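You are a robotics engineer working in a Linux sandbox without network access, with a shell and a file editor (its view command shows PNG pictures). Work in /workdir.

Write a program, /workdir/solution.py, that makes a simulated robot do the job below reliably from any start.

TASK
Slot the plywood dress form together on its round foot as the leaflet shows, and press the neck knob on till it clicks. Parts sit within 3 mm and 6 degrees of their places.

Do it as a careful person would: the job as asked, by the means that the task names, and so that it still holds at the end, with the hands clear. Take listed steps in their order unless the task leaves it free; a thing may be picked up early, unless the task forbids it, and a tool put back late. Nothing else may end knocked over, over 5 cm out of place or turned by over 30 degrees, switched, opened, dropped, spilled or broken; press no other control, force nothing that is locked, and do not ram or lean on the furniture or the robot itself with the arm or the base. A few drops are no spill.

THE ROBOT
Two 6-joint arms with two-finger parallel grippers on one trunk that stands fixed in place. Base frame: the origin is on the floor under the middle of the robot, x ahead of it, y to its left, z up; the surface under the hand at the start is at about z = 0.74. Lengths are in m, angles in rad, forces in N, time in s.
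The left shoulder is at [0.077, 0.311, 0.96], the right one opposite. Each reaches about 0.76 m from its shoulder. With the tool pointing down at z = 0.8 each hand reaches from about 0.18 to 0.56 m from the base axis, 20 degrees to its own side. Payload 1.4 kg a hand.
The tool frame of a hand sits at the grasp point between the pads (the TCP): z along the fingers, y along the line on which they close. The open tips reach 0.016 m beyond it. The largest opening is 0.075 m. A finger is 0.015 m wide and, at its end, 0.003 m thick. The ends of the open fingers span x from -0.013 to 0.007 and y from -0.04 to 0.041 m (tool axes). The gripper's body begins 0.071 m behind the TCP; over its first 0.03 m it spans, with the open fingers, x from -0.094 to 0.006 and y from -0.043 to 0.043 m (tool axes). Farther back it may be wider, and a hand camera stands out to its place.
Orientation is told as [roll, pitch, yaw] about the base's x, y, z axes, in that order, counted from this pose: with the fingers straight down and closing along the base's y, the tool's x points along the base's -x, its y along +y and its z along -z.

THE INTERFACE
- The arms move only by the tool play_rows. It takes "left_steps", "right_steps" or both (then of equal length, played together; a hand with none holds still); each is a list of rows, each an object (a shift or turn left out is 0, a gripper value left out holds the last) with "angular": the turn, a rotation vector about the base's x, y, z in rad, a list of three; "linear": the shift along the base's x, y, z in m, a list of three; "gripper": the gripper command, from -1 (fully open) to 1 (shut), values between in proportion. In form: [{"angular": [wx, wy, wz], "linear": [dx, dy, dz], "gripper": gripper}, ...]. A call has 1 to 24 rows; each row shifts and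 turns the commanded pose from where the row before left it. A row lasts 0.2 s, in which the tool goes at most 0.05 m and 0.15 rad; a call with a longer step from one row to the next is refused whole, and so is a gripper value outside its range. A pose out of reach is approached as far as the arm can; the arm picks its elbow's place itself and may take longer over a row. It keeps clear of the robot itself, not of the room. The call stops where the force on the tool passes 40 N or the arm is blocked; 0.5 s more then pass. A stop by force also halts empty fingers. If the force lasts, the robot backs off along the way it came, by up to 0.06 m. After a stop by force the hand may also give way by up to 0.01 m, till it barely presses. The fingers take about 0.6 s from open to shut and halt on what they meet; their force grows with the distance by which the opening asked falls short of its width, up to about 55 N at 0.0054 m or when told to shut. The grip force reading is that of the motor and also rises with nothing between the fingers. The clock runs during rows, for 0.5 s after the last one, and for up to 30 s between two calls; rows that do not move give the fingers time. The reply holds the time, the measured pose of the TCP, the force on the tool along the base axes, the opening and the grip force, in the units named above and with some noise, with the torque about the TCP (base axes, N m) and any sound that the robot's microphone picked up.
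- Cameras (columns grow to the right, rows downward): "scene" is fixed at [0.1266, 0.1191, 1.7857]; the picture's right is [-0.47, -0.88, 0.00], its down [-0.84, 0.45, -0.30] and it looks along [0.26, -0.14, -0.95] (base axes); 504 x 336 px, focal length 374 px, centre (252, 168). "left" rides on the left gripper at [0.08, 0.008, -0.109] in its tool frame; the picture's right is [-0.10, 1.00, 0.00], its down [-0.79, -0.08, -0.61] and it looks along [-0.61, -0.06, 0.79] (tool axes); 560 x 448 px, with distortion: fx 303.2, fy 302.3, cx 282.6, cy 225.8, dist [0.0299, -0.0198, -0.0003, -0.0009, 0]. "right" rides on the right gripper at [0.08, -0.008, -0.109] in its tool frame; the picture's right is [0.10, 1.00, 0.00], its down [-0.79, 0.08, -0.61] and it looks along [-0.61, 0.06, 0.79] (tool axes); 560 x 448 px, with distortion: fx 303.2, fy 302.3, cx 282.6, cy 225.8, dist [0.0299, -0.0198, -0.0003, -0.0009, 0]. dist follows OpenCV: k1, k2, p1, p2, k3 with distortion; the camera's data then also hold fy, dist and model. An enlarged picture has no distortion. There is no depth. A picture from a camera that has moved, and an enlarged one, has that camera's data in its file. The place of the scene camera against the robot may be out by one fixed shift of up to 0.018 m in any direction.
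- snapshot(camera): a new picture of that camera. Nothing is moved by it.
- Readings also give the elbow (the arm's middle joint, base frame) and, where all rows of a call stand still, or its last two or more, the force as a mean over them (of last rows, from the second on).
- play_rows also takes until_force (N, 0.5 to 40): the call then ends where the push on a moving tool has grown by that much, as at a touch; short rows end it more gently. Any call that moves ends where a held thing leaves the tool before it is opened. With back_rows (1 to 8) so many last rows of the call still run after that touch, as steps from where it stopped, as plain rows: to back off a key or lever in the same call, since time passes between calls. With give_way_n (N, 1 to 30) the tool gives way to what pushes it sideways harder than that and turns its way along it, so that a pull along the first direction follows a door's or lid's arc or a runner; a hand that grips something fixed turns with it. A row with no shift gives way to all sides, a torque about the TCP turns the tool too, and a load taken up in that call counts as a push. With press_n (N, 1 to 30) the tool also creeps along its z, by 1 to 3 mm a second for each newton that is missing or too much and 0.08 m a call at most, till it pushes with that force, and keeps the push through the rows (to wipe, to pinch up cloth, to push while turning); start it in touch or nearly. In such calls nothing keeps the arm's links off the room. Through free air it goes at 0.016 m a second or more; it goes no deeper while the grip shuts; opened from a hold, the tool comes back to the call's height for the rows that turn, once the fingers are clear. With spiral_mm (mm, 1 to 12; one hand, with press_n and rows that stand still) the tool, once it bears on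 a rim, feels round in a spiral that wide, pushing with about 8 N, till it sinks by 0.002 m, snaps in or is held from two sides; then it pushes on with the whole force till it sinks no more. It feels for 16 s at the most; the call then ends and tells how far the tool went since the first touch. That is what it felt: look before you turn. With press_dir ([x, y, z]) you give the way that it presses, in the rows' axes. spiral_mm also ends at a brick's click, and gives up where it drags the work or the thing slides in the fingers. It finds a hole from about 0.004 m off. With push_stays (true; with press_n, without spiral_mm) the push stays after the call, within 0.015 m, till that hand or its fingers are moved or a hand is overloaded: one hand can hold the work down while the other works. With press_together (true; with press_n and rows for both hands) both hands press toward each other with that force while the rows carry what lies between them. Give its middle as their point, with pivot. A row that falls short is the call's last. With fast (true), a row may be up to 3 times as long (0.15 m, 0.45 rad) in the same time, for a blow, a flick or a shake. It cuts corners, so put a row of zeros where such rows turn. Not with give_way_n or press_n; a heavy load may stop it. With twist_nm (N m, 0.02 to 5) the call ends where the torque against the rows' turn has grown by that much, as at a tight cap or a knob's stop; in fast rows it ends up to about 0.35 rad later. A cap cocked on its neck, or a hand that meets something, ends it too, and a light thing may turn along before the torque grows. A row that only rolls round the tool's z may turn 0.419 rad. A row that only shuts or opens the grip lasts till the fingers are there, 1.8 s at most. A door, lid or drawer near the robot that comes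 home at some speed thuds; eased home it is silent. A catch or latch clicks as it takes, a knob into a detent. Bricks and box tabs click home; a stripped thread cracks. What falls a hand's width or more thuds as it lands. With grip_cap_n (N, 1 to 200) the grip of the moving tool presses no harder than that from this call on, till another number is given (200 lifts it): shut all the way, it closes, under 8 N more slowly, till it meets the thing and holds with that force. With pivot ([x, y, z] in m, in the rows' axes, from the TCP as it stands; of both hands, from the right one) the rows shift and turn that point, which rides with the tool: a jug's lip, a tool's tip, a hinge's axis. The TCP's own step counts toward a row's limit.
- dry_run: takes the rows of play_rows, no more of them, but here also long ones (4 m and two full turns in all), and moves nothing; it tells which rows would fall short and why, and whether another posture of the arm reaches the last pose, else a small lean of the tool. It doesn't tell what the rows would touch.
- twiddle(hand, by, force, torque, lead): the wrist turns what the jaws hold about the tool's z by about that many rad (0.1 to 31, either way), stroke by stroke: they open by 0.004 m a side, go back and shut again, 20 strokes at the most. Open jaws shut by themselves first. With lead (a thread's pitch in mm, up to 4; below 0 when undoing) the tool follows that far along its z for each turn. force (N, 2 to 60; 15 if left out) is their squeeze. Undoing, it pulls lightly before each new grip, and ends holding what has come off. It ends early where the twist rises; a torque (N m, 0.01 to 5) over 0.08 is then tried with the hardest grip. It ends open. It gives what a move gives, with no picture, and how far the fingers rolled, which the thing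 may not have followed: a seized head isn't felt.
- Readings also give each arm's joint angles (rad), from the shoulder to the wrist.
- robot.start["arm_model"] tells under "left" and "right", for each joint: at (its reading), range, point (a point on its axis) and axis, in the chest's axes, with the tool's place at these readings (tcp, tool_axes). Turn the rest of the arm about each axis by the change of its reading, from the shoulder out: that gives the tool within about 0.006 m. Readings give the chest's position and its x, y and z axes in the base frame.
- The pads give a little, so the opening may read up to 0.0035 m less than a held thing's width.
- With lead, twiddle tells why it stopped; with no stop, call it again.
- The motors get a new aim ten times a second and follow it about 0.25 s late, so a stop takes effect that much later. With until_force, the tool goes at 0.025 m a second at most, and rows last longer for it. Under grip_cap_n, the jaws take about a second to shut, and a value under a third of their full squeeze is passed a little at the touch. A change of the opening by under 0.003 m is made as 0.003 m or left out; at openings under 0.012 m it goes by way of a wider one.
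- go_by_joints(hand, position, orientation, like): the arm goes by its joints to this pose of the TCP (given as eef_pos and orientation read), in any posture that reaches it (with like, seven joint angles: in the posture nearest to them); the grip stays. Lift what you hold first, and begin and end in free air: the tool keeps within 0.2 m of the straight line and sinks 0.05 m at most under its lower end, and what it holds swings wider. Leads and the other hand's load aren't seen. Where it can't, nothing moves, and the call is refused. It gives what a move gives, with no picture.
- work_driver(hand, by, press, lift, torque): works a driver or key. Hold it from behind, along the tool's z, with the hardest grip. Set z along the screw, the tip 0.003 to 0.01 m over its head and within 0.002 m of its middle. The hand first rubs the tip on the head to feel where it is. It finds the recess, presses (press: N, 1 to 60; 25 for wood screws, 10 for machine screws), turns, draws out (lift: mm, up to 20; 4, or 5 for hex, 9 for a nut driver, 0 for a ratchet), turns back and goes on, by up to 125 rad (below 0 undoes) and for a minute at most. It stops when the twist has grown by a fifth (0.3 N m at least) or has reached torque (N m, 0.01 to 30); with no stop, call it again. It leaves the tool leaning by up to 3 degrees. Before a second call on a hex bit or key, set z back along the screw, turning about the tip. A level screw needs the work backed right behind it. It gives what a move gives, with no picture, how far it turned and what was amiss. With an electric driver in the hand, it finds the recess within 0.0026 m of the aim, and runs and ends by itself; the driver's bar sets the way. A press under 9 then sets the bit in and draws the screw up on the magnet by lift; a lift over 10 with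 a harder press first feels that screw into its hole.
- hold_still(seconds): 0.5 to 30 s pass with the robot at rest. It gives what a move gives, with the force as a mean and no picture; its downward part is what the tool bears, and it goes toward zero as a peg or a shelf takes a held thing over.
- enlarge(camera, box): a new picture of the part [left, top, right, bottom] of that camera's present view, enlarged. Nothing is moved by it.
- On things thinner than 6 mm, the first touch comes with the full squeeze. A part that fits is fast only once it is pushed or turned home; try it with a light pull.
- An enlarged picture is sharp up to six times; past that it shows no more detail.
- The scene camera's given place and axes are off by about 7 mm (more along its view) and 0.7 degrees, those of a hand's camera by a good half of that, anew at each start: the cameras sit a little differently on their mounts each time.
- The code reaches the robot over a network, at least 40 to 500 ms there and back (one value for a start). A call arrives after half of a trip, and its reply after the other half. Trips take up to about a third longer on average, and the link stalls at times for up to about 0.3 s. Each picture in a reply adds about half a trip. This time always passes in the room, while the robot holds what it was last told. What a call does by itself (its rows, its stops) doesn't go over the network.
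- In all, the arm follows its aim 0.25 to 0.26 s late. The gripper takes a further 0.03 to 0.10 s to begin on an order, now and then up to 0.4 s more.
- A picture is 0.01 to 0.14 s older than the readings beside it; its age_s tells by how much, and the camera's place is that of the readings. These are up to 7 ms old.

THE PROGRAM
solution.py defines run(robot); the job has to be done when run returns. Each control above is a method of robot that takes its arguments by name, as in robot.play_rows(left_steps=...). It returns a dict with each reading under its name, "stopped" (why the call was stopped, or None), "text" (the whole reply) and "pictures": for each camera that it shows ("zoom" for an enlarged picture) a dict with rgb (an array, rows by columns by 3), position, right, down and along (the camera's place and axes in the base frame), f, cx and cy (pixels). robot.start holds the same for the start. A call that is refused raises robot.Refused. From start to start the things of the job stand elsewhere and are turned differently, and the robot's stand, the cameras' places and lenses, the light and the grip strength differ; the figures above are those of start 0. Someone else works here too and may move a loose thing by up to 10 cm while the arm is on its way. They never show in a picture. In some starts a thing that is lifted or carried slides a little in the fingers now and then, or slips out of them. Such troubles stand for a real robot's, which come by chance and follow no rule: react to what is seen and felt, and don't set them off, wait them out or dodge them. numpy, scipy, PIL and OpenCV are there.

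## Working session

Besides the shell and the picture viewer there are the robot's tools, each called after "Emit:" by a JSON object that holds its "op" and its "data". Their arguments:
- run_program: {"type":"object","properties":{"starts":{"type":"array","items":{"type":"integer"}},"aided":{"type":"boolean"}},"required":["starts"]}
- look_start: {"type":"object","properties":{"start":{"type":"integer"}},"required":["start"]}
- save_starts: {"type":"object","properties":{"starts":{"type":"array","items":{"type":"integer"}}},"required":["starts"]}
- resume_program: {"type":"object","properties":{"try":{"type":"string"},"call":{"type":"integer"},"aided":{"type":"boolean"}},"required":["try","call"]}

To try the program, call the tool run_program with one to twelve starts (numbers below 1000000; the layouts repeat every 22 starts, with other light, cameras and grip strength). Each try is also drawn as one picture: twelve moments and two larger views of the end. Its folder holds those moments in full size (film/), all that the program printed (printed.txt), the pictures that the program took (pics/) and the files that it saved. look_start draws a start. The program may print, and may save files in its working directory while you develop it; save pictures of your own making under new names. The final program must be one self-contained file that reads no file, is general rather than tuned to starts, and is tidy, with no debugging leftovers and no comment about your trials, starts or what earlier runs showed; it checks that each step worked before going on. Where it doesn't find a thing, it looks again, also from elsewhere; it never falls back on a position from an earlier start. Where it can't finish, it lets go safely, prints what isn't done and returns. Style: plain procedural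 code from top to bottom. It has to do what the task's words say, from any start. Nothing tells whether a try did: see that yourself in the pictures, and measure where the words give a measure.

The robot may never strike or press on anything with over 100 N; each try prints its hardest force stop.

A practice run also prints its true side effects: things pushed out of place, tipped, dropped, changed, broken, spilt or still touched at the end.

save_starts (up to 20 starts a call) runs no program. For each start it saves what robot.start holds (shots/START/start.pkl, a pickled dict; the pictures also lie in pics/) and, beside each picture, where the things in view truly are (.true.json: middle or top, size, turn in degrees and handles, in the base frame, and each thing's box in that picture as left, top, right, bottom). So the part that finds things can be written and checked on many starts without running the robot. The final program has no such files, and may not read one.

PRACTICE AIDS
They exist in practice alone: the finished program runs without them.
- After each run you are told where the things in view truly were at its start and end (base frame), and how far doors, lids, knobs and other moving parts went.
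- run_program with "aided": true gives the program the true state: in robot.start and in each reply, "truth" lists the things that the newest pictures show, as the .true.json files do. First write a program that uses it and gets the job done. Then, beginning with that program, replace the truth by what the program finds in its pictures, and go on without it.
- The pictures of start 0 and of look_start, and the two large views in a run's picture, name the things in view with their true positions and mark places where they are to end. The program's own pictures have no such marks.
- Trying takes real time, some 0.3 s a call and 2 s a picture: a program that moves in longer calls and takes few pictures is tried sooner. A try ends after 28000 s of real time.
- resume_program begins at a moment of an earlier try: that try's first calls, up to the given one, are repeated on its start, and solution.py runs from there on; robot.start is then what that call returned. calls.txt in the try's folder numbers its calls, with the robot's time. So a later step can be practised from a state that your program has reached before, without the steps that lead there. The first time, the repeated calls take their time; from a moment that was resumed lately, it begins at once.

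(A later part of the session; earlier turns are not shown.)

```bash
cd /workdir/dev/src; cat h_grips.py i_handling.py
```

```text
# ---------------------------------------------------------------- seats and grips

# In the leaflet's order: what each part sits on, how high and turned how far, and the heights above
# that seat at which it is lined up anew because another pair of edges is about to meet.
SEATS = {
    'short skirt': ('foot', -12, 0, (16, 6, 0)),
    'tall skirt': ('short skirt', 0, 90, (106, 85, 61, 38, 16, 0)),
    'large hoop': ('tall skirt', 28, 0, (103, 28, 9, 0)),
    'middle hoop': ('tall skirt', 54, 0, (77, 26, 9, 0)),
    'small hoop': ('tall skirt', 78, 0, (53, 24, 9, 0)),
    'wide bodice': ('tall skirt', 102, 90, (28, 16, 0)),
    'narrow bodice': ('wide bodice', 24, 90, (68, 44, 28, 0)),
    'knob': ('wide bodice', 76, 0, (16, 2)),
}
# The point between the pads as its distance from the part's axis and its height, and the width there.
HOLDS = {'short skirt': (0, 68, 58), 'tall skirt': (0, 117, 26), 'wide bodice': (0, 86.5, 16),
         'narrow bodice': (0, 63, 16), 'large hoop': (47.8, 3, 12), 'middle hoop': (36.8, 3, 12),
         'small hoop': (0, 3, 64), 'knob': (0, 11, 26)}
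# Further heights and widths at which a panel can be taken out of an awkward place.
SPARE_HOLDS = {'short skirt': ((6, 44), (93, 32)), 'tall skirt': ((6, 44), (68, 58)),
               'wide bodice': ((8, 25), (51, 43)), 'narrow bodice': ((3, 27), (48, 24))}
HOVER = 0.010
PITCHES = range(-100, 101, 5)


def symmetry(name):
    """The least turn about its own axis that leaves a part as good as it was."""
    return 180 if name in PANELS else 90 if name == 'foot' else 0.01


def variants(name, T):
    step = max(symmetry(name), 10)
    return [T @ pose(turn(Z, angle)) for angle in np.arange(0, 360, step)]


def nearest_variant(name, T, near):
    """The pose T turned about its axis, as far as the part's symmetry allows, toward another."""
    R = T[:3, :3].T @ near[:3, :3]
    angle = np.degrees(np.arctan2(R[1, 0] - R[0, 1], R[0, 0] + R[1, 1]))
    return T @ pose(turn(Z, angle - wrapped(angle, symmetry(name))))


def seat_of(world, name):
    base, height, angle, _ = SEATS[name]
    below = where(world, base) if base == 'foot' or base in world['seated'] else seat_of(world, base)
    seat = below @ pose(turn(Z, angle), Z * height * MM)
    return nearest_variant('foot', seat, where(world, name)) if base == 'foot' and name in things(world) else seat


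def seats_for(world, name):
    return variants('foot' if SEATS[name][0] == 'foot' else name, seat_of(world, name))


def hover_of(name):
    return SEATS[name][3][0] * MM + HOVER


def open_for(width):
    return min(WIDEST, (width + 22) * MM)


def grip_at(point, axes):
    return pose(axes, point - axes @ PAD)


def grips(name, pitches):
    """Poses of the tool in a part's frame, by pitch and side; the fingers close across the part's axis."""
    radius, height, _ = HOLDS[name]
    return {(pitch, side): grip_at(np.array([side, 0, height]) * MM, tool_axes(90, pitch))
            for pitch in pitches for side in {radius, -radius}}


def spare_grips(name):
    """For each width, grips that only serve to move a panel: across it at other heights, and on its faces."""
    slants = [(pitch, side) for pitch in range(-180, 180, 10) for side in (1, -1)]
    points, found = SHAPES[name]['edges'][:, :3] - middle_of(name), {4: {}}
    for height, width in SPARE_HOLDS[name]:
        found[width] = {(pitch, side): grip_at(Z * height * MM, tool_axes(90 * side, pitch)) for pitch, side in slants}
    for pitch, side in slants:
        axes = tool_axes(90 + 90 * side, pitch)
        entry = (points @ axes[:, 2])[np.abs(points @ axes[:, 0]) < 0.006].min()
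        found[4][pitch, side] = grip_at(middle_of(name) + axes[:, 2] * (entry + 0.009), axes)
    return found


def off_the_floor(name, T, G, balls):
    """The tool's pose for a grip on a part, raised till the fingertips just reach the floor if the part lies on one."""
    floor = apply(T, SHAPES[name]['edges'][:, :3])[:, 2].min()
    depth = floor - apply(T @ G, balls[balls[:, 2] > 0, :3])[:, 2].min()
    return shifted(T @ G, Z * np.clip(depth, 0, 7 * MM) * (floor < TABLE + 0.012))


def ease(world, hand, around, balls, T, lift):
    """From 0 to 1, how well a hand can be at this pose and on the way straight up from it."""
    margin = min(joints_for(world, hand, shifted(T, Z * height))[1] for height in (0, lift))
    if margin < 0.004:
        return 0
    gap = min(clearance(around, balls, shifted(T, Z * height)) for height in (0.005, 0.015, 0.03, lift))
    reach, room = np.tanh(margin / 0.02), np.tanh(max(gap, 0) / 0.004)
    return 0.8 * min(reach, room) + 0.2 * reach * room


def ways_to_hold(world, name, poses, choice, opening, lift, hands=HANDS):
    """For each hand and grip, the easiest way of holding the part at one of these poses: its ease and the tool's pose.

    The fingers must pass between the blocks under a hoop; only upright ones hold a flat skirt by its slanted edges.
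    """
    ways, balls = {}, gripper_balls(opening)
    on_blocks = name in HOOPS and TABLE + 0.012 < poses[0][2, 3] < TABLE + 0.022
    blocks = wrapped(heading_of(where(world, 'hoop board')[:3, 0]), 90) if 'hoop board' in things(world) else 0
    flattest = -0.95 if name == 'short skirt' and abs(poses[0][2, 1]) > 0.98 else 0.3
    for hand in hands:
        around = surroundings(world, hand, [name])
        for key, G in choice.items():
            tools = [off_the_floor(name, T, G, balls) for T in poses
                     if (T @ G)[2, 2] < flattest and abs((T @ G)[2, 1]) < 0.5 and arm_joints(hand, T @ G)[1] > -0.01]
            tools = [T for T in tools if not on_blocks or abs(wrapped(heading_of(T[:3, 1]) - 90 - blocks, 180)) < 12]
            marks = [ease(world, hand, around, balls, T, lift) * (1 - abs(T[2, 1])) for T in tools]
            if max(marks, default=0) > 0.1:
                ways[hand, key] = max(marks), tools[np.argmax(marks)]
    return ways


def ways_to_take(world, name, pitches, T=None):
    poses = variants(name, where(world, name) if T is None else T)
    return ways_to_hold(world, name, poses, grips(name, pitches), open_for(HOLDS[name][2]), 0.04)


def ways_to_seat(world, name, seats, pitches, hands=HANDS):
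    return ways_to_hold(world, name, seats, grips(name, pitches), (HOLDS[name][2] + 2) * MM, hover_of(name), hands)


def best_way(taking, seating, whim=0):
    """The way of taking a part that serves best at its seat too, and a mark from 0 to 1 for it."""
    marks = {way: (0.9 * min(taking[way][0], seating[way][0]) + 0.1 * max(taking[way][0], seating[way][0]))
             / (1 + abs(way[1][0] - 42) / 80) for way in taking if way in seating}
    way = max(marks, key=lambda way: marks[way] + whim * RANDOM.random(), default=None)
    return way, marks.get(way, 0)


def whim(world):
    """How much chance has a say in a choice: the more, the oftener the present part has gone wrong."""
    return min(0.1 * world['setbacks'].count(len(world['seated'])), 0.4)


def built_up_to(world, name):
    """A copy of the world in which all parts before this one sit in their seats."""
    built = dict(world, local=dict(world['local']), parent=dict(world['parent']), seated=list(world['seated']))
    for each in list(SEATS)[len(world['seated']):list(SEATS).index(name)]:
        base, height, angle, _ = SEATS[each]
        built['local'][each], built['parent'][each] = pose(turn(Z, angle), Z * height * MM), base
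        built['seated'].append(each)
    return built


def prospect(world, name, T, seating):
    """From 0 to 1, how well a part that lies at this pose can be taken and seated."""
    crowding = np.clip(np.linalg.norm((T - where(world, 'foot'))[:2, 3]) / 0.05 - 2, 0.2, 1)
    return crowding * best_way(ways_to_take(world, name, {key[0] for _, key in seating}, T), seating)[1]


def askew(name, axes):
    """How many degrees a part with these axes is from lying so that it can be taken well."""
    tilt = np.degrees(np.arccos(np.clip(axes[2, 1 if name in PANELS else 2], -1, 1)))
    return min(tilt, abs(tilt - (90 if name == 'knob' else 180)))


def lying(name, axes, spot):
    """The pose of a part with these axes that lies on a spot."""
    return pose(axes, spot - axes @ middle_of(name) * [1, 1, 0] - Z * (SHAPES[name]['edges'][:, :3] @ axes[2]).min())


# ---------------------------------------------------------------- handling

def tool_for(world, hand, name, T):
    """The tool's pose that brings the part it holds to this pose."""
    return T @ inverse(relative(world, hand, name)[0])


def take(world, hand, name, tool, width):
    """Come down on a part under the hand's own camera and shut the fingers on it."""
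    G = inverse(where(world, name)) @ tool
    set_fingers(world, hand, open_for(width))
    travel(world, hand, shifted(tool, Z * 0.04))
    for height in (0.02, 0):
        for _ in range(3):
            if name not in look(world, hand, [name], things(world) if height else ()):
                raise Setback(f'the {name} is not where it was')
            goal = shifted(nearest_variant(name, where(world, name), tool @ inverse(G)) @ G, Z * height)
            if np.linalg.norm((goal - where(world, hand))[:2, 3]) < 0.004:
                break
            settle(world, hand, shifted(goal, Z * 0.02), 1.5)
        nudge(world, hand, goal)
    if name not in HOOPS and look(world, hand, [name]):
        goal = nearest_variant(name, where(world, name), tool @ inverse(G)) @ G
    settle(world, hand, goal, 1)
    world['width'], world['goes'] = width, 0
    if not max(1, width - 5) < set_fingers(world, hand, 0) / MM < width + 3:
        set_fingers(world, hand, open_for(width))
        raise Setback(f'the fingers did not close on the {name} as they should')


def lift_clear(world, hand, name, least):
    """Raise a held part by so much, or till it hovers if it is on the form."""
    _, height, aside, _ = misfit(world, name)
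    rise(world, hand, max(least, (hover_of(name) - height * MM) * (aside < 30)))


def pick(world, hand, name, tool, width):
    """Take a part, lift it clear and see how it sits in the fingers."""
    take(world, hand, name, tool, width)
    attach(world, name, hand)
    world['P'] += 1.5 ** 2 * unrest(world, name)
    world['racked'].discard(name)
    lift_clear(world, hand, name, 0.04)
    look(world, hand, [name])


def watch(world, hand, name):
    """Look at a part and the form beneath it with the other hand's camera and with the holder's."""
    above = min(where(world, name)[2, 3], seat_of(world, name)[2, 3] + SEATS[name][3][0] * MM) - 0.06
    sights = [look(world, each, [name, SEATS[name][0]], form(world), above) for each in (other_hand(hand), hand)]
    return any(name in seen and len(seen) > 1 for seen in sights)


def misfit(world, name):
    """A part's seat, its height above it and its distance from the seat's axis in mm, and the angle between them."""
    T = where(world, name)
    seat = nearest_variant(name, seat_of(world, name), T)
    offset = (inverse(seat) @ T)[:3, 3] / MM
    return seat, offset[2], np.hypot(*offset[:2]), apart(seat, T)[1]


def bring(world, hand, name, seat):
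    """Carry a part to hover over its seat, and bring the other hand's camera to watch."""
    top = hover_of(name)
    travel(world, hand, tool_for(world, hand, name, shifted(seat, Z * top)))
    heading = heading_of(where(world, hand)[:3, 1]) - 90
    elevation = (25, 40, 15)[round(10 * whim(world)) % 3]
    face_spot(world, other_hand(hand), seat[:3, 3] + Z * (top / 2 + 0.02), 0.27, elevation,
              [heading + 60 * HANDS[hand], heading + 120 * HANDS[hand]], top)


def lower(world, hand, name):
    """Lower a part into its seat stop by stop; push on where it rubs, draw back and line it up anew where it jams."""
    stops, level, goes, jams = SEATS[name][3], 0, 0, 0
    for _ in range(40):
        if not watch(world, hand, name):
            raise Setback(f'the {name} cannot be seen over the form')
        seat, height, aside, angle = misfit(world, name)
        arrived = not level or height < stops[level] + 2.5
        if arrived and level == len(stops) - 1:
            return
        goes += arrived
        lined_up = (level or goes > 1) and aside < 0.8 and angle < 0.8 or goes > (1 if level else 4)
        if arrived and lined_up:
            level, goes = level + 1, 0
        goal = tool_for(world, hand, name, seat @ pose(place=Z * (stops[level] - (level == len(stops) - 1)) * MM))
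        if arrived and not lined_up:
            if lag(world, hand) > 8:
                slacken(world, hand)
            settle(world, hand, goal, 1 if level else 0.6, relative(world, hand, name)[0][:3, 3])
        elif arrived or lag(world, hand) < 12:
            nudge(world, hand, goal, 0.005, 50)
        elif jams < 3:
            level, goes, jams = level - 1, 0, jams + 1
            slacken(world, hand)
            rise(world, hand, max(stops[level] - height, 5) * MM)
        else:
            break
    raise Setback(f'the {name} would not go into its seat')


def let_go(world, hand, name, parent, lift):
    if lag(world, hand) > 5:
        slacken(world, hand)
    attach(world, name, parent)
    set_fingers(world, hand, (world['width'] + (5 if HOLDS[name][0] else 14)) * MM)
    world['P'] += unrest(world, name)
    rise(world, hand, lift)


def ways_to_lay(world, hand, name, spot):
    """For each heading, the flattest pose in which a hand can easily put its part on a spot, and the tool's pose.

    A panel that is held by its faces is let lean, so that it falls flat.
    """
    G, around = relative(world, hand, name)[0], surroundings(world, hand)
    balls, lean = gripper_balls(open_for(world['width'])), turn(X, 25 if world['width'] < 5 else 0)
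    for heading in range(-120, 121, 20):
        turned = [tool_axes(heading, pitch) @ lean @ G[:3, :3] for pitch in range(-45, 50, 3)]
        for axes in sorted((R for R in turned if askew(name, R) < 75), key=lambda R: askew(name, R)):
            T = lying(name, axes, spot)
            tool = off_the_floor(name, T, inverse(G), balls)
            mark = ease(world, hand, around, balls, tool, 0.04)
            if mark > 0.6:
                yield mark, T, tool
                break


def set_down(world, hand, name):
    """Lay a part on a free spot, turned so that a new grip can bring it to its seat."""
    built, options = built_up_to(world, name), []
    seating = ways_to_seat(built, name, seats_for(built, name), PITCHES[1::2])
    for spot in free_spots(world, hand, radius_of(name))[:16:2]:
        for mark, T, tool in ways_to_lay(world, hand, name, spot):
            slant = askew(name, T)
            outlook = prospect(built, name, T, seating) if slant < 16 else 0
            options.append((outlook + mark / 5 - slant / 100 + whim(world) * RANDOM.random(), tool))
        if any(mark > 0.7 + whim(world) for mark, _ in options):
            break
    if not options:
        raise Setback(f'there is no way to lay the {name} down')
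    tool = max(options, key=lambda option: option[0])[1]
    travel(world, hand, shifted(tool, Z * 0.03))
    nudge(world, hand, shifted(tool, -Z * MM), 0.004, 25)
    let_go(world, hand, name, None, 0.06)
    forget(world, name)
    find(world, take_view(world, hand, star(world['last_seen'][name], radius_of(name) + 0.05)), name, 1)


def best_turn(world, handle):
    """The least turn of the form after which all further panels can be brought to it: angle, hand and tool's pose."""
    pitches, holding, options = range(20, 71, 10), ways_to_take(world, handle, range(30, 61, 10)), []
    anyhow = {(hand, (50, 0)): (1, None) for hand in HANDS}
    taking = {name: ways_to_take(world, name, pitches) or anyhow
              for name in PANELS if name in things(world) and name not in world['seated']}
    for angle in sorted(range(-48, 49, 4), key=abs):
        swing, worst = swivel(where(world, 'foot')[:3, 3], angle), 1
        for name, ways in taking.items():
            seats, hands = [swing @ T for T in seats_for(world, name)], {hand for hand, _ in ways}
            worst = min(worst, best_way(ways, ways_to_seat(world, name, seats, pitches, hands))[1])
        turners = [(min(mark, 50 * joints_for(world, hand, shifted(swing @ T, Z * 0.04))[1]), hand, T)
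                   for (hand, _), (mark, T) in holding.items()]
        mark, hand, tool = max(turners, key=lambda turner: turner[0], default=(-1, None, None))
        toll = 0.15 + abs(angle) / 300 + 0.25 * (abs(world['turned'] + angle) > 28)
        options.append((min(worst, 3 * mark) - toll if angle else worst, angle, hand, tool))
        if options[-1][0] > 0.55:
            break
    return max(options, key=lambda option: option[0])[1:]


def turn_form(world):
    """Turn the foot by its top panel, if the arms cannot serve it as it stands."""
    handle = [name for name in world['seated'] if name in PANELS][-1]
    angle, hand, tool = best_turn(world, handle)
    if not angle:
        return
    take(world, hand, handle, tool, HOLDS[handle][2])
    start, foot = where(world, hand), where(world, 'foot')
    swings = [swivel(foot[:3, 3], part) for part in np.linspace(0, angle, abs(angle) // 2 + 1)]
    play(world, hand, follow([aim_for(world, hand, swing @ start) for swing in swings], 0.01))
    world['local']['foot'], world['turned'] = swings[-1] @ foot, world['turned'] + angle
    loosen(world, 'foot', (0, 0, 2, 2, 2, 0))
    let_go(world, hand, handle, SEATS[handle][0], 0.04)
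    if handle not in look(world, hand, [handle, 'foot'], world['seated']):
        raise Setback('the form is not where it was turned to')
    go_home(world)


def press_knob(world):
    """Grip the knob where it rests on the neck and press it straight down, harder each time, till it clicks."""
    go_home(world)
    ways = ways_to_take(world, 'knob', range(20, 71, 5))
    if not ways:
        raise Setback('there is no grip for pressing the knob')
    hand, grip = max(ways, key=lambda way: ways[way][0] - way[1][0] / 80)
    take(world, hand, 'knob', ways[hand, grip][1], HOLDS['knob'][2])
    for force in (18, 23, 29):
        joints = arm_joints(hand, world['told'][hand])[0]
        aims = [arm_chain(hand, joints + pressing(hand, joints) * part)[2] for part in np.linspace(0, force, 12)]
        heard = str(play(world, hand, follow(aims + aims[::-1], 0.045)).get('heard'))
        if 'snap' in heard or 'click' in heard:
            world['clicked'] = True
            break
    let_go(world, hand, 'knob', SEATS['knob'][0], 0.04)
    if not world['clicked']:
        raise Setback('the knob did not click')
```

```bash
cd /workdir/dev/src; cat a_geometry.py b_shapes.py c_arm.py d_world.py
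```

```text
"""Slot the plywood dress form together on its foot and press the neck knob on.

Every part is known by its outline. One Kalman filter holds the poses of the parts together with the
errors of both arms and cameras; each picture is matched against the outlines and fed into it.
One hand carries a part while the camera of the other watches the joint.
Poses are 4 x 4 matrices in metres; outlines, spreads and angles are written in mm and degrees.
"""
from itertools import islice

import cv2
import numpy as np
from scipy.spatial import ConvexHull
from scipy.spatial.transform import Rotation

MM = 0.001
X, Y, Z = np.eye(3)
RANDOM = np.random.default_rng(0)


class Setback(Exception):
    """A step went wrong in a way that calls for a fresh look and another go."""


# ---------------------------------------------------------------- geometry

def unit(v):
    return v / np.maximum(np.linalg.norm(v, axis=-1, keepdims=True), 1e-12)


def spin(vector):
    return cv2.Rodrigues(np.asarray(vector, float))[0]


def turn(axis, degrees):
    return spin(np.radians(degrees) * axis)


def pose(axes=np.eye(3), place=(0, 0, 0)):
    T = np.eye(4)
    T[:3, :3], T[:3, 3] = axes, place
    return T


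def inverse(T):
    return pose(T[:3, :3].T, -T[:3, :3].T @ T[:3, 3])


def apply(T, points):
    return np.asarray(points) @ T[:3, :3].T + T[:3, 3]


def shifted(T, step):
    return pose(T[:3, :3], T[:3, 3] + step)


def swivel(centre, degrees):
    """The move that turns things about an upright line."""
    return pose(place=centre) @ pose(turn(Z, degrees)) @ pose(place=-centre)


def from_twist(twist):
    return pose(spin(twist[:3]), twist[3:])


def to_twist(T):
    return np.r_[Rotation.from_matrix(T[:3, :3]).as_rotvec(), T[:3, 3]]


def adjoint(T):
    A = np.zeros((6, 6))
    A[:3, :3] = A[3:, 3:] = T[:3, :3]
    A[3:, :3] = np.cross(T[:3, 3], T[:3, :3].T).T
    return A


def apart(A, B):
    """The distance between two poses in mm and in degrees."""
    twist = to_twist(inverse(A) @ B)
    return np.linalg.norm(twist[3:]) / MM, np.degrees(np.linalg.norm(twist[:3]))


def heading_of(direction):
    return np.degrees(np.arctan2(direction[1], direction[0]))


def wrapped(degrees, period=360):
    return (degrees + period / 2) % period - period / 2


def variances(spread):
    """The covariance of a twist whose spread is given as three angles and three lengths."""
    return np.diag(np.r_[np.radians(spread[:3]), np.multiply(spread[3:], MM)] ** 2)


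# ---------------------------------------------------------------- shapes

UPRIGHT = np.array([X, Z, -Y]).T


def circle(radius, count=96):
    angles = np.arange(count) * 2 * np.pi / count
    return np.c_[np.cos(angles), np.sin(angles)] * np.reshape(radius, (-1, 1))


def slab(loops, low, high, axes=np.eye(3)):
    """A solid cut from sheet, with a signed distance map of its outline."""
    corner = loops[0].min(0) - 12
    size = loops[0].max(0) + 12 - corner
    cell = max(0.25, size.max() / 600)
    mask = np.zeros((size[::-1] / cell).astype(int) + 1, np.uint8)
    cv2.fillPoly(mask, [np.round((loop - corner) / cell * 16).astype(np.int32) for loop in loops], 1, shift=4)
    field = cv2.distanceTransform(1 - mask, cv2.DIST_L2, 5) - cv2.distanceTransform(mask, cv2.DIST_L2, 5)
    return dict(axes=axes, field=field * cell * MM, corner=corner * MM, cell=cell * MM,
                low=np.r_[loops[0].min(0), low] * MM, high=np.r_[loops[0].max(0), high] * MM)


def outline_distance(solid, points):
    index = (points[..., :2] - solid['corner']) / solid['cell']
    inside = np.clip(np.round(index).astype(int), 0, np.array(solid['field'].shape[::-1]) - 1)
    beyond = np.linalg.norm(np.trunc(index - inside), axis=-1) * solid['cell']
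    return solid['field'][inside[..., 1], inside[..., 0]] + beyond


def solid_distance(solid, points):
    points = points @ solid['axes']
    sideways = outline_distance(solid, points)
    through = np.maximum(solid['low'][2] - points[..., 2], points[..., 2] - solid['high'][2])
    return np.hypot(np.maximum(sideways, 0), np.maximum(through, 0)) + np.minimum(np.maximum(sideways, through), 0)


def rim(loop, height, side, step, axes=np.eye(3)):
    """Edge samples round a face that looks along side * z: point, tangent, both normals, is it a crease."""
    rows = []
    for a, b in zip(loop, np.roll(loop, -1, 0)):
        t, count = unit(b - a), int(np.linalg.norm(b - a) / step + 0.65)
        for k in range(count):
            point = np.r_[a + (b - a) * (k + 0.5) / count, height] * MM
            rows.append(np.r_[axes @ point, axes @ [*t, 0], axes @ [0, 0, side], axes @ [t[1], -t[0], 0], 1])
    return np.array(rows)


def face(solid, side, step):
    """Points well inside one face of a slab, each with its normal."""
    grid = np.mgrid[tuple(slice(solid['low'][i], solid['high'][i], step * MM) for i in (0, 1))].reshape(2, -1).T
    grid = grid[outline_distance(solid, grid) < -2 * MM]
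    points = np.c_[grid, np.full(len(grid), solid['high' if side > 0 else 'low'][2])]
    return np.c_[points @ solid['axes'].T, np.tile(solid['axes'][:, 2] * side, (len(grid), 1))]


def sheet_shape(loops, low, high, colour, axes=np.eye(3), step=1.6):
    solid = slab(loops, low, high, axes)
    edges = [rim(loop, height, side, step, axes) for loop in loops for height, side in ((low, -1), (high, 1))]
    return dict(solids=[solid], edges=np.concatenate(edges), colour=colour,
                skin=np.r_[face(solid, 1, 2.5 * step), face(solid, -1, 2.5 * step)])


def panel_shape(colour, one_side, other_side=None):
    outline = np.r_[one_side, np.array(other_side or one_side)[::-1] * [-1, 1]]
    return sheet_shape([outline], -2, 2, colour, UPRIGHT)


def hoop_shape(colour, outer, inner):
    crests = np.cos(np.pi * wrapped(np.arange(144), 6) / 6)
    return sheet_shape([circle(outer - 1.3 * (1 - crests), 144), circle(inner, 60)[::-1]], 0, 4, colour, step=2.4)


def foot_shape():
    arm = np.array([(2.45, 2.45), (22.8, 2.45), (22.8, -2.45)])
    cross = np.concatenate([arm @ turn(Z, 90 * k)[:2, :2] for k in range(4)])
    top, bottom = slab([circle(58), cross], -14, 0), slab([circle(59)], -22, -14)
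    edges = np.r_[rim(circle(58), 0, 1, 3), rim(cross, 0, 1, 1.6), rim(circle(59), -22, -1, 3)]
    return dict(solids=[top, bottom], edges=edges, skin=face(top, 1, 8), colour='orange')


def knob_shape():
    profile = np.array([(8.7, 10), (8.7, 0), (13, 0), (13, 18), (12, 20.7), (5.1, 27), (0, 27)]) * MM
    along = unit(np.diff(profile, axis=0))
    normals = np.c_[along[:, 1], 0 * along[:, 0], -along[:, 0]]
    corners, along = np.insert(profile, 1, 0, axis=1), np.insert(along, 1, 0, axis=1)
    half, edges, skin = turn(Z, 5), [], []
    for angle in range(0, 360, 10):
        R = turn(Z, angle)
        for i in range(1, 5 if angle % 30 else 6):
            edges.append(np.r_[R @ corners[i], R @ Y, R @ normals[i - 1], R @ normals[i], i in (1, 2, 5)])
        for i, count in ((1, 1), (2, 9), (3, 1), (4, 4)):
            for k in range(count):
                point, normal = R @ (corners[i] + (corners[i + 1] - corners[i]) * (k + 0.5) / count), R @ normals[i]
                edges.append(np.r_[point, R @ along[i], half @ normal, half.T @ normal, 0])
                skin.append(np.r_[point, normal])
    solids = [slab([circle(13)], 0, 18), slab([circle(9)], 17, 23), slab([circle(5)], 22, 27)]
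    return dict(solids=solids, edges=np.array(edges), skin=np.array(skin[::2]), colour='orange')


def slot_below(depth):
    return [(2.2, depth), (2.2, 1.5), (3.7, 0)]


def slot_above(top, floor):
    return [(3.7, top), (2.2, top - 1.5), (2.2, floor)]


SKIRT = [(21, 0), (22, 1), (22, 12), (53, 12), (50, 28), (41.4, 28), (41.4, 32.5), (38.6, 54), (30.4, 54),
         (30.4, 58.5), (27.6, 78), (19.4, 78), (19.4, 83), (13, 102)]
SHOULDER = [(13, 0), (12.6, 12), (13.6, 23), (21.1, 44.5), (22.1, 56), (27, 64), (25, 70), (8, 77.5), (8, 86.3),
            (6.3, 88)]
NECK = [(12, 44), (12, 52), (8, 52), (8, 62.3), (6.3, 64)]
BOARD = np.array([(-125, -140), (125, -140), (125, 140), (-125, 140)], float)
SHAPES = {
    'foot': foot_shape(),
    'short skirt': panel_shape('tan', SKIRT + slot_above(102, 57)),
    'tall skirt': panel_shape('tan', slot_below(57) + SKIRT + [(13, 126)] + slot_above(126, 114)),
    'large hoop': hoop_shape('teal', 54, 42),
    'middle hoop': hoop_shape('yellow', 43, 31),
    'small hoop': hoop_shape('white', 32, 20),
    'wide bodice': panel_shape('pink', slot_below(12) + SHOULDER + slot_above(88, 48)),
    'narrow bodice': panel_shape('pink', slot_below(24) + [(13, 0), (15, 10), (22, 20), (23, 26), (18.5, 35)] + NECK,
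                                 slot_below(24) + [(13, 0), (14.5, 18), (16, 32)] + NECK),
    'knob': knob_shape(),
    'panel board': sheet_shape([BOARD], -8, 0, 'white', step=7),
}
SHAPES['hoop board'] = SHAPES['panel board']
PANELS = ('short skirt', 'tall skirt', 'wide bodice', 'narrow bodice')
HOOPS = ('large hoop', 'middle hoop', 'small hoop')
BOARDS = {'panel board': PANELS, 'hoop board': HOOPS}
# Hues as the logarithms of red over green and of green over blue, then the tolerance of each.
HUES = {'orange': (0.33, 0.35, 0.15, 0.17), 'tan': (0.2, 0.31, 0.12, 0.16), 'pink': (0.42, -0.08, 0.19, 0.16),
        'teal': (-0.27, -0.07, 0.19, 0.16), 'yellow': (0.23, 0.74, 0.16, 0.36), 'white': (0.03, 0.04, 0.13, 0.16)}
TABLE = 0.74


def middle_of(name):
    points = SHAPES[name]['edges'][:, :3]
    return (points.min(0) + points.max(0)) / 2


def radius_of(name):
    return np.linalg.norm(SHAPES[name]['edges'][:, :3] - middle_of(name), axis=1).max()


# ---------------------------------------------------------------- arms and grippers

HANDS = {'left': 1, 'right': -1}
DOWN = np.diag([-1.0, 1, -1])
FLANGE = np.array([[0, 0, 1.0], [0, 1, 0], [-1, 0, 0]])
LOWEST = np.array([-2.583, -1.536, 0.035, -1.536, 0.035, -2.059])
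HIGHEST = np.array([3.019, 2.059, 3.054, 1.536, 3.107, 2.059])
STRAIGHT = np.array([0, 0, np.pi / 2, 0, np.pi / 2, 0])
MASSES = np.array([0, 0, 1.15, 0.75, 0.6, 0, 0.75])
YIELD = np.array([0, 0.0006, 0.0008, 0.006, 0.01, 0])
STIFFNESS = np.array([80, 80, 80, 10, 10, 10])
WIDEST = 0.075
PAD = np.array([1.5, 0, 6.5]) * MM
# Cross-sections of a finger in the tool's frame: z, far x, near x, inner and outer y from the pad.
FINGER = np.array([(12.5, -4.8, 7.1, 0, 2.6), (-13.8, -28, 7.1, 1, 7.2), (-45, -61, 7.4, 2.5, 20),
                   (-58, -94, 7.5, 3, 25), (-70, -94, 7.5, 4, 25)])
PALM = np.array([(x, y, z) for x in (-94, 7) for y in (-45, 45) for z in (-70, -105)]) * MM
# The camera, its stalk, the housing and the wrist as balls: x, y, z, radius.
BALLS = np.array([(88, 0, -120, 30), (40, 0, -135, 22), (-44, 0, -115, 42), (-44, 0, -170, 85)]) * MM


def shoulder(hand):
    return np.array([0.06, 0.3 * HANDS[hand], 0.96])


def tool_axes(heading, pitch):
    """Fingers that lean forward from straight down by the pitch and close across the heading."""
    return turn(Z, heading) @ turn(Y, -pitch) @ DOWN


def arm_chain(hand, joints):
    """A point and the axis of each joint, and the tool's pose."""
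    side = HANDS[hand]
    links = ((shoulder(hand), -side * Z), ((0.02, 0, 0), Y), ((0, 0, 0.264), Y), ((0.245, 0, 0.06), Y),
             ((0.074, 0, 0), side * Z), ((0, 0, 0), -side * X))
    R, point, points, axes = np.eye(3), np.zeros(3), [], []
    for (offset, axis), angle in zip(links, joints - STRAIGHT):
        point = point + R @ offset
        points.append(point)
        axes.append(R @ axis)
        R = R @ spin(axis * angle)
    return np.array(points), np.array(axes), pose(R @ FLANGE, point + R @ [0.1663, 0, -0.044])


def arm_joints(hand, T):
    """The joint angles for a tool pose, and how far it lies inside the arm's reach."""
    side = HANDS[hand]
    wrist = apply(T, [-0.044, 0, -0.1663]) - shoulder(hand)
    swing = np.arctan2(wrist[1], wrist[0])
    R = spin(-swing * Z) @ T[:3, :3] @ FLANGE.T
    pitch, yaw = np.arctan2(-R[2, 0], R[0, 0]), np.arcsin(np.clip(R[1, 0], -1, 1))
    rest = (spin(pitch * Y) @ spin(yaw * Z)).T @ R
    out, up = np.hypot(*wrist[:2]) - 0.02 - 0.074 * np.cos(pitch), wrist[2] + 0.074 * np.sin(pitch)
    upper, fore = 0.264, np.hypot(0.245, 0.06)
    bend = np.arccos(np.clip((out ** 2 + up ** 2 - upper ** 2 - fore ** 2) / (2 * upper * fore), -1, 1))
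    lift = np.arctan2(out, up) - np.arctan2(fore * np.sin(bend), upper + fore * np.cos(bend))
    elbow = bend + np.arctan2(0.06, 0.245)
    joints = STRAIGHT + [-side * swing, lift, elbow - np.pi / 2, pitch - lift - elbow + np.pi / 2, side * yaw,
                         -side * np.arctan2(rest[2, 1], rest[1, 1])]
    return joints, upper + fore - np.hypot(out, up)


def gravity_torques(hand, joints):
    points, axes, T = arm_chain(hand, joints)
    arms = np.r_[points, [apply(T, [-0.03, 0, -0.1])]] - points[:, None]
    torques = arms[..., 0] * axes[:, None, 1] - arms[..., 1] * axes[:, None, 0]
    return 9.81 * np.triu(torques * MASSES, 1).sum(1)


def pressing(hand, joints):
    """The change of the joints' aims that makes the pads press straight down with one newton more."""
    points, axes, T = arm_chain(hand, joints)
    return (np.cross(Z, apply(T, PAD) - points) * axes).sum(1) * (1 / STIFFNESS + YIELD)


def finger_corners(sections, side, opening):
    return np.array([(x, side * (y + opening / 2 / MM), z) for z, far, near, inner, outer in sections
                     for x in (far, near) for y in (inner, outer)]) * MM


def finger_edges(opening):
    """Samples of the edges that outline the fingers in the hand's own camera."""
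    lines = (((7.1, 0.3, 12.5), (7.1, 2.5, 12.5), 3), ((7.1, 2.5, 12.5), (7, 7.2, -13.8), 16),
             ((7, 7.2, -13.8), (7.5, 24.2, -55.7), 24), ((-4.8, -0.6, 11.7), (-50.8, 2.2, -39.2), 24))
    rows = []
    for side in (1, -1):
        for a, b, count in lines:
            a, b = ((np.array(end) * MM + Y * opening / 2) * [1, side, 1] for end in (a, b))
            rows += [np.r_[a + (b - a) * t, unit(b - a)] for t in np.linspace(0, 1, count + 4)[2:-2]]
    return np.array(rows)


def gripper_hulls(opening):
    corners = [finger_corners(FINGER[k:end], side, opening) for side in (1, -1) for k, end in ((0, 2), (1, 3), (2, 5))]
    return [ConvexHull(points).equations for points in corners + [PALM]]


def gripper_balls(opening):
    """Balls that cover the hand: x, y, z, radius."""
    sections = np.array([np.interp(np.arange(-12.5, 70, 3.3), -FINGER[:, 0], column) for column in FINGER.T]).T
    spans = np.concatenate([finger_corners(sections, side, opening) for side in (1, -1)]).reshape(-1, 2, 2, 3)
    fingers = np.concatenate([np.linspace(far, near, min(int((near - far)[0, 0] / 0.0035) + 2, 9)).reshape(-1, 3)
                              for far, near in spans])
    palm = [(x, y, -78, 8) for x in np.linspace(-86, -1, 9) for y in np.linspace(-37, 37, 8)]
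    return np.r_[np.c_[fingers, 0.15 * np.maximum(-0.04 - fingers[:, 0], 0)], np.array(palm) * MM, BALLS]


# ---------------------------------------------------------------- the filter

ARM_SPREADS = {'base': (0.5, 0.8, 0.5, 6, 6, 6), 'camera': (0.4, 0.4, 0.4, 5, 5, 5)}
JOINT_SPREAD = np.radians([0.9, 0.6, 0.6, 2.2, 2.2, 2.2])
WOBBLE = (0.2, 0.2, 0.2, 0.8, 0.8, 0.8)
ARM_ERRORS = [f'{hand} {part}' for hand in HANDS for part in ('base', 'joints', 'sag', 'camera')]
NAMES = ['scene', *SHAPES, *HANDS, *ARM_ERRORS]
SLOTS = {name: slice(6 * k, 6 * k + 6) for k, name in enumerate(NAMES)}
SIZE = 6 * len(NAMES)


def picture_pose(picture):
    axes = np.array([picture[key] for key in ('right', 'down', 'along')]).T
    return pose(Rotation.from_matrix(axes).as_matrix(), picture['position'])


def read_pose(reply, hand):
    return pose(Rotation.from_euler('xyz', reply[hand + '_orientation']).as_matrix() @ DOWN, reply[hand + '_eef_pos'])


def new_world(robot):
    """All that is known: the filter's state and covariance, and what each thing rests on or in."""
    world = dict(robot=robot, x=np.zeros(SIZE), P=np.zeros((SIZE, SIZE)), local={}, parent={}, reply=robot.start,
                 told={}, aim={}, mount={}, lens={}, racked=set(), last_seen={}, seated=[], turned=0, clicked=False,
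                 setbacks=[], width=0, goes=0)
    put(world, 'scene', picture_pose(robot.start['pictures']['scene']), None, variances((0.7, 0.7, 0.7, 12, 12, 12)))
    for hand in HANDS:
        world['told'][hand] = world['aim'][hand] = read_pose(robot.start, hand)
        world['mount'][hand] = inverse(world['told'][hand]) @ picture_pose(robot.start['pictures'][hand])
        put(world, hand + ' base', pose(place=shoulder(hand)), None, variances(ARM_SPREADS['base']))
        put(world, hand + ' joints', None, None, np.diag(JOINT_SPREAD ** 2))
        put(world, hand + ' sag', None, None, np.diag((0.8 * YIELD) ** 2))
        put(world, hand, np.eye(4), None, variances(WOBBLE))
        put(world, hand + ' camera', world['mount'][hand], hand, variances(ARM_SPREADS['camera']))
    return world


def put(world, name, local, parent, covariance):
    slot = SLOTS[name]
    world['local'][name], world['parent'][name] = local, parent
    world['x'][slot] = world['P'][slot] = world['P'][:, slot] = 0
    world['P'][slot, slot] = covariance


def things(world):
    return [name for name in SHAPES if name in world['local']]


def held_by(world, hand):
    return next((name for name in things(world) if world['parent'][name] == hand), None)


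def joint_errors(world, hand, torques):
    return world['x'][SLOTS[hand + ' joints']] + (YIELD + world['x'][SLOTS[hand + ' sag']]) * torques


def base_error(world, hand):
    return where(world, hand + ' base') @ pose(place=-shoulder(hand))


def true_tool(world, hand, joints):
    """Where the tool truly is at these joint readings."""
    bent = joints + joint_errors(world, hand, gravity_torques(hand, joints))
    return base_error(world, hand) @ arm_chain(hand, bent)[2] @ from_twist(world['x'][SLOTS[hand]])


def frame(world, name):
    """The pose of a body in the base frame, and how its twist there depends on the state."""
    T, J = np.eye(4), np.zeros((6, SIZE))
    if name in HANDS:
        joints = arm_joints(name, world['told'][name])[0]
        torques = gravity_torques(name, joints)
        points, axes, T = arm_chain(name, joints + joint_errors(world, name, torques))
        T, J = base_error(world, name) @ T, frame(world, name + ' base')[1]
        screws = adjoint(base_error(world, name)) @ np.c_[axes, np.cross(points, axes)].T
        J[:, SLOTS[name + ' joints']], J[:, SLOTS[name + ' sag']] = screws, screws * torques
    elif world['parent'][name]:
        T, J = frame(world, world['parent'][name])
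    T = T @ world['local'][name] @ from_twist(world['x'][SLOTS[name]])
    J[:, SLOTS[name]] += adjoint(T)
    return T, J


def where(world, name):
    return frame(world, name)[0]


def middle(world, name):
    return apply(where(world, name), middle_of(name))


def relative(world, base, name):
    """The pose of a body seen from another, and how its own twist depends on the state."""
    (A, Ja), (B, Jb) = frame(world, base), frame(world, name)
    return inverse(A) @ B, adjoint(inverse(B)) @ (Jb - Ja)


def attach(world, name, parent):
    """From now on the thing moves with this parent, or with nothing."""
    T, J = frame(world, name)
    T, D = relative(world, parent, name) if parent else (T, adjoint(inverse(T)) @ J)
    F = np.eye(SIZE)
    F[SLOTS[name]] = D
    world['local'][name], world['parent'][name], world['P'] = T, parent, F @ world['P'] @ F.T
    world['x'][SLOTS[name]] = 0


def about(T, centre, spread):
    """The covariance of a body's own twist when it stirs about a point, in the base frame's axes."""
    A = adjoint(inverse(T) @ pose(place=centre))
    return A @ variances(spread) @ A.T


def loosen(world, name, spread):
    T = where(world, name)
    world['P'][SLOTS[name], SLOTS[name]] += about(T, T[:3, 3], spread)


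def unrest(world, name):
    """How a thing may have stirred unseen, for one unit of doubt."""
    Q, parent, T = np.zeros((SIZE, SIZE)), world['parent'][name], where(world, name)
    if parent in HANDS:
        own = about(T, where(world, parent)[:3, 3], (1, 1, 1, 0.7, 0.7, 0.7))
    elif parent:
        Q, own = unrest(world, parent), about(T, T[:3, 3], (0.5, 0.5, 0.5, 0.3, 0.3, 0.8))
    else:
        lean = 0.05 if name == 'foot' else 0.7
        own = about(T, T[:3, 3], (lean, lean, 1.2, 1, 1, lean / 2))
    Q[SLOTS[name], SLOTS[name]] += own + variances((0, 0, 2.5 * (name in HOOPS), 0, 0, 0))
    return Q


def absorb(world, camera, name, seen, noise):
    """Take in a measured pose of a body in a camera's frame."""
    start, P = world['x'], world['P']
    for _ in range(3):
        T, D = relative(world, camera, name)
        S = D @ P @ D.T + noise
        gain = np.linalg.solve(S, D @ P).T
        world['x'] = start + gain @ (to_twist(inverse(T) @ seen) + D @ (world['x'] - start))
    P = P - gain @ S @ gain.T
    world['P'] = (P + P.T) / 2
    for thing in things(world):
        world['local'][thing] = world['local'][thing] @ from_twist(world['x'][SLOTS[thing]])
        world['x'][SLOTS[thing]] = 0


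def note_tool(world, hand, told):
    """Take in a new reading of a tool; what its model does not explain fades as it travels."""
    distance, angle = apart(world['told'][hand], told)
    keep, slot = np.exp(-(distance + 3 * angle + 1 + 4 * (distance > 0.3)) / 150), SLOTS[hand]
    world['told'][hand] = told
    world['x'][slot] *= keep
    world['P'][slot] *= keep
    world['P'][:, slot] *= keep
    world['P'][slot, slot] += (1 - keep ** 2) * variances(WOBBLE)
    slot = SLOTS[hand + ' joints']
    world['P'][slot, slot] += (1 - keep ** 2) * np.diag((0.015 * JOINT_SPREAD) ** 2)


def joints_for(world, hand, T):
    """The joint readings at which the tool truly has this pose, and the margin left to the arm's limits."""
    T = inverse(base_error(world, hand)) @ T @ inverse(from_twist(world['x'][SLOTS[hand]]))
    joints, slack = arm_joints(hand, T)
    joints = joints - joint_errors(world, hand, gravity_torques(hand, joints))
    return joints, min(slack, 0.1 * np.minimum(joints - LOWEST, HIGHEST - joints).min())
```

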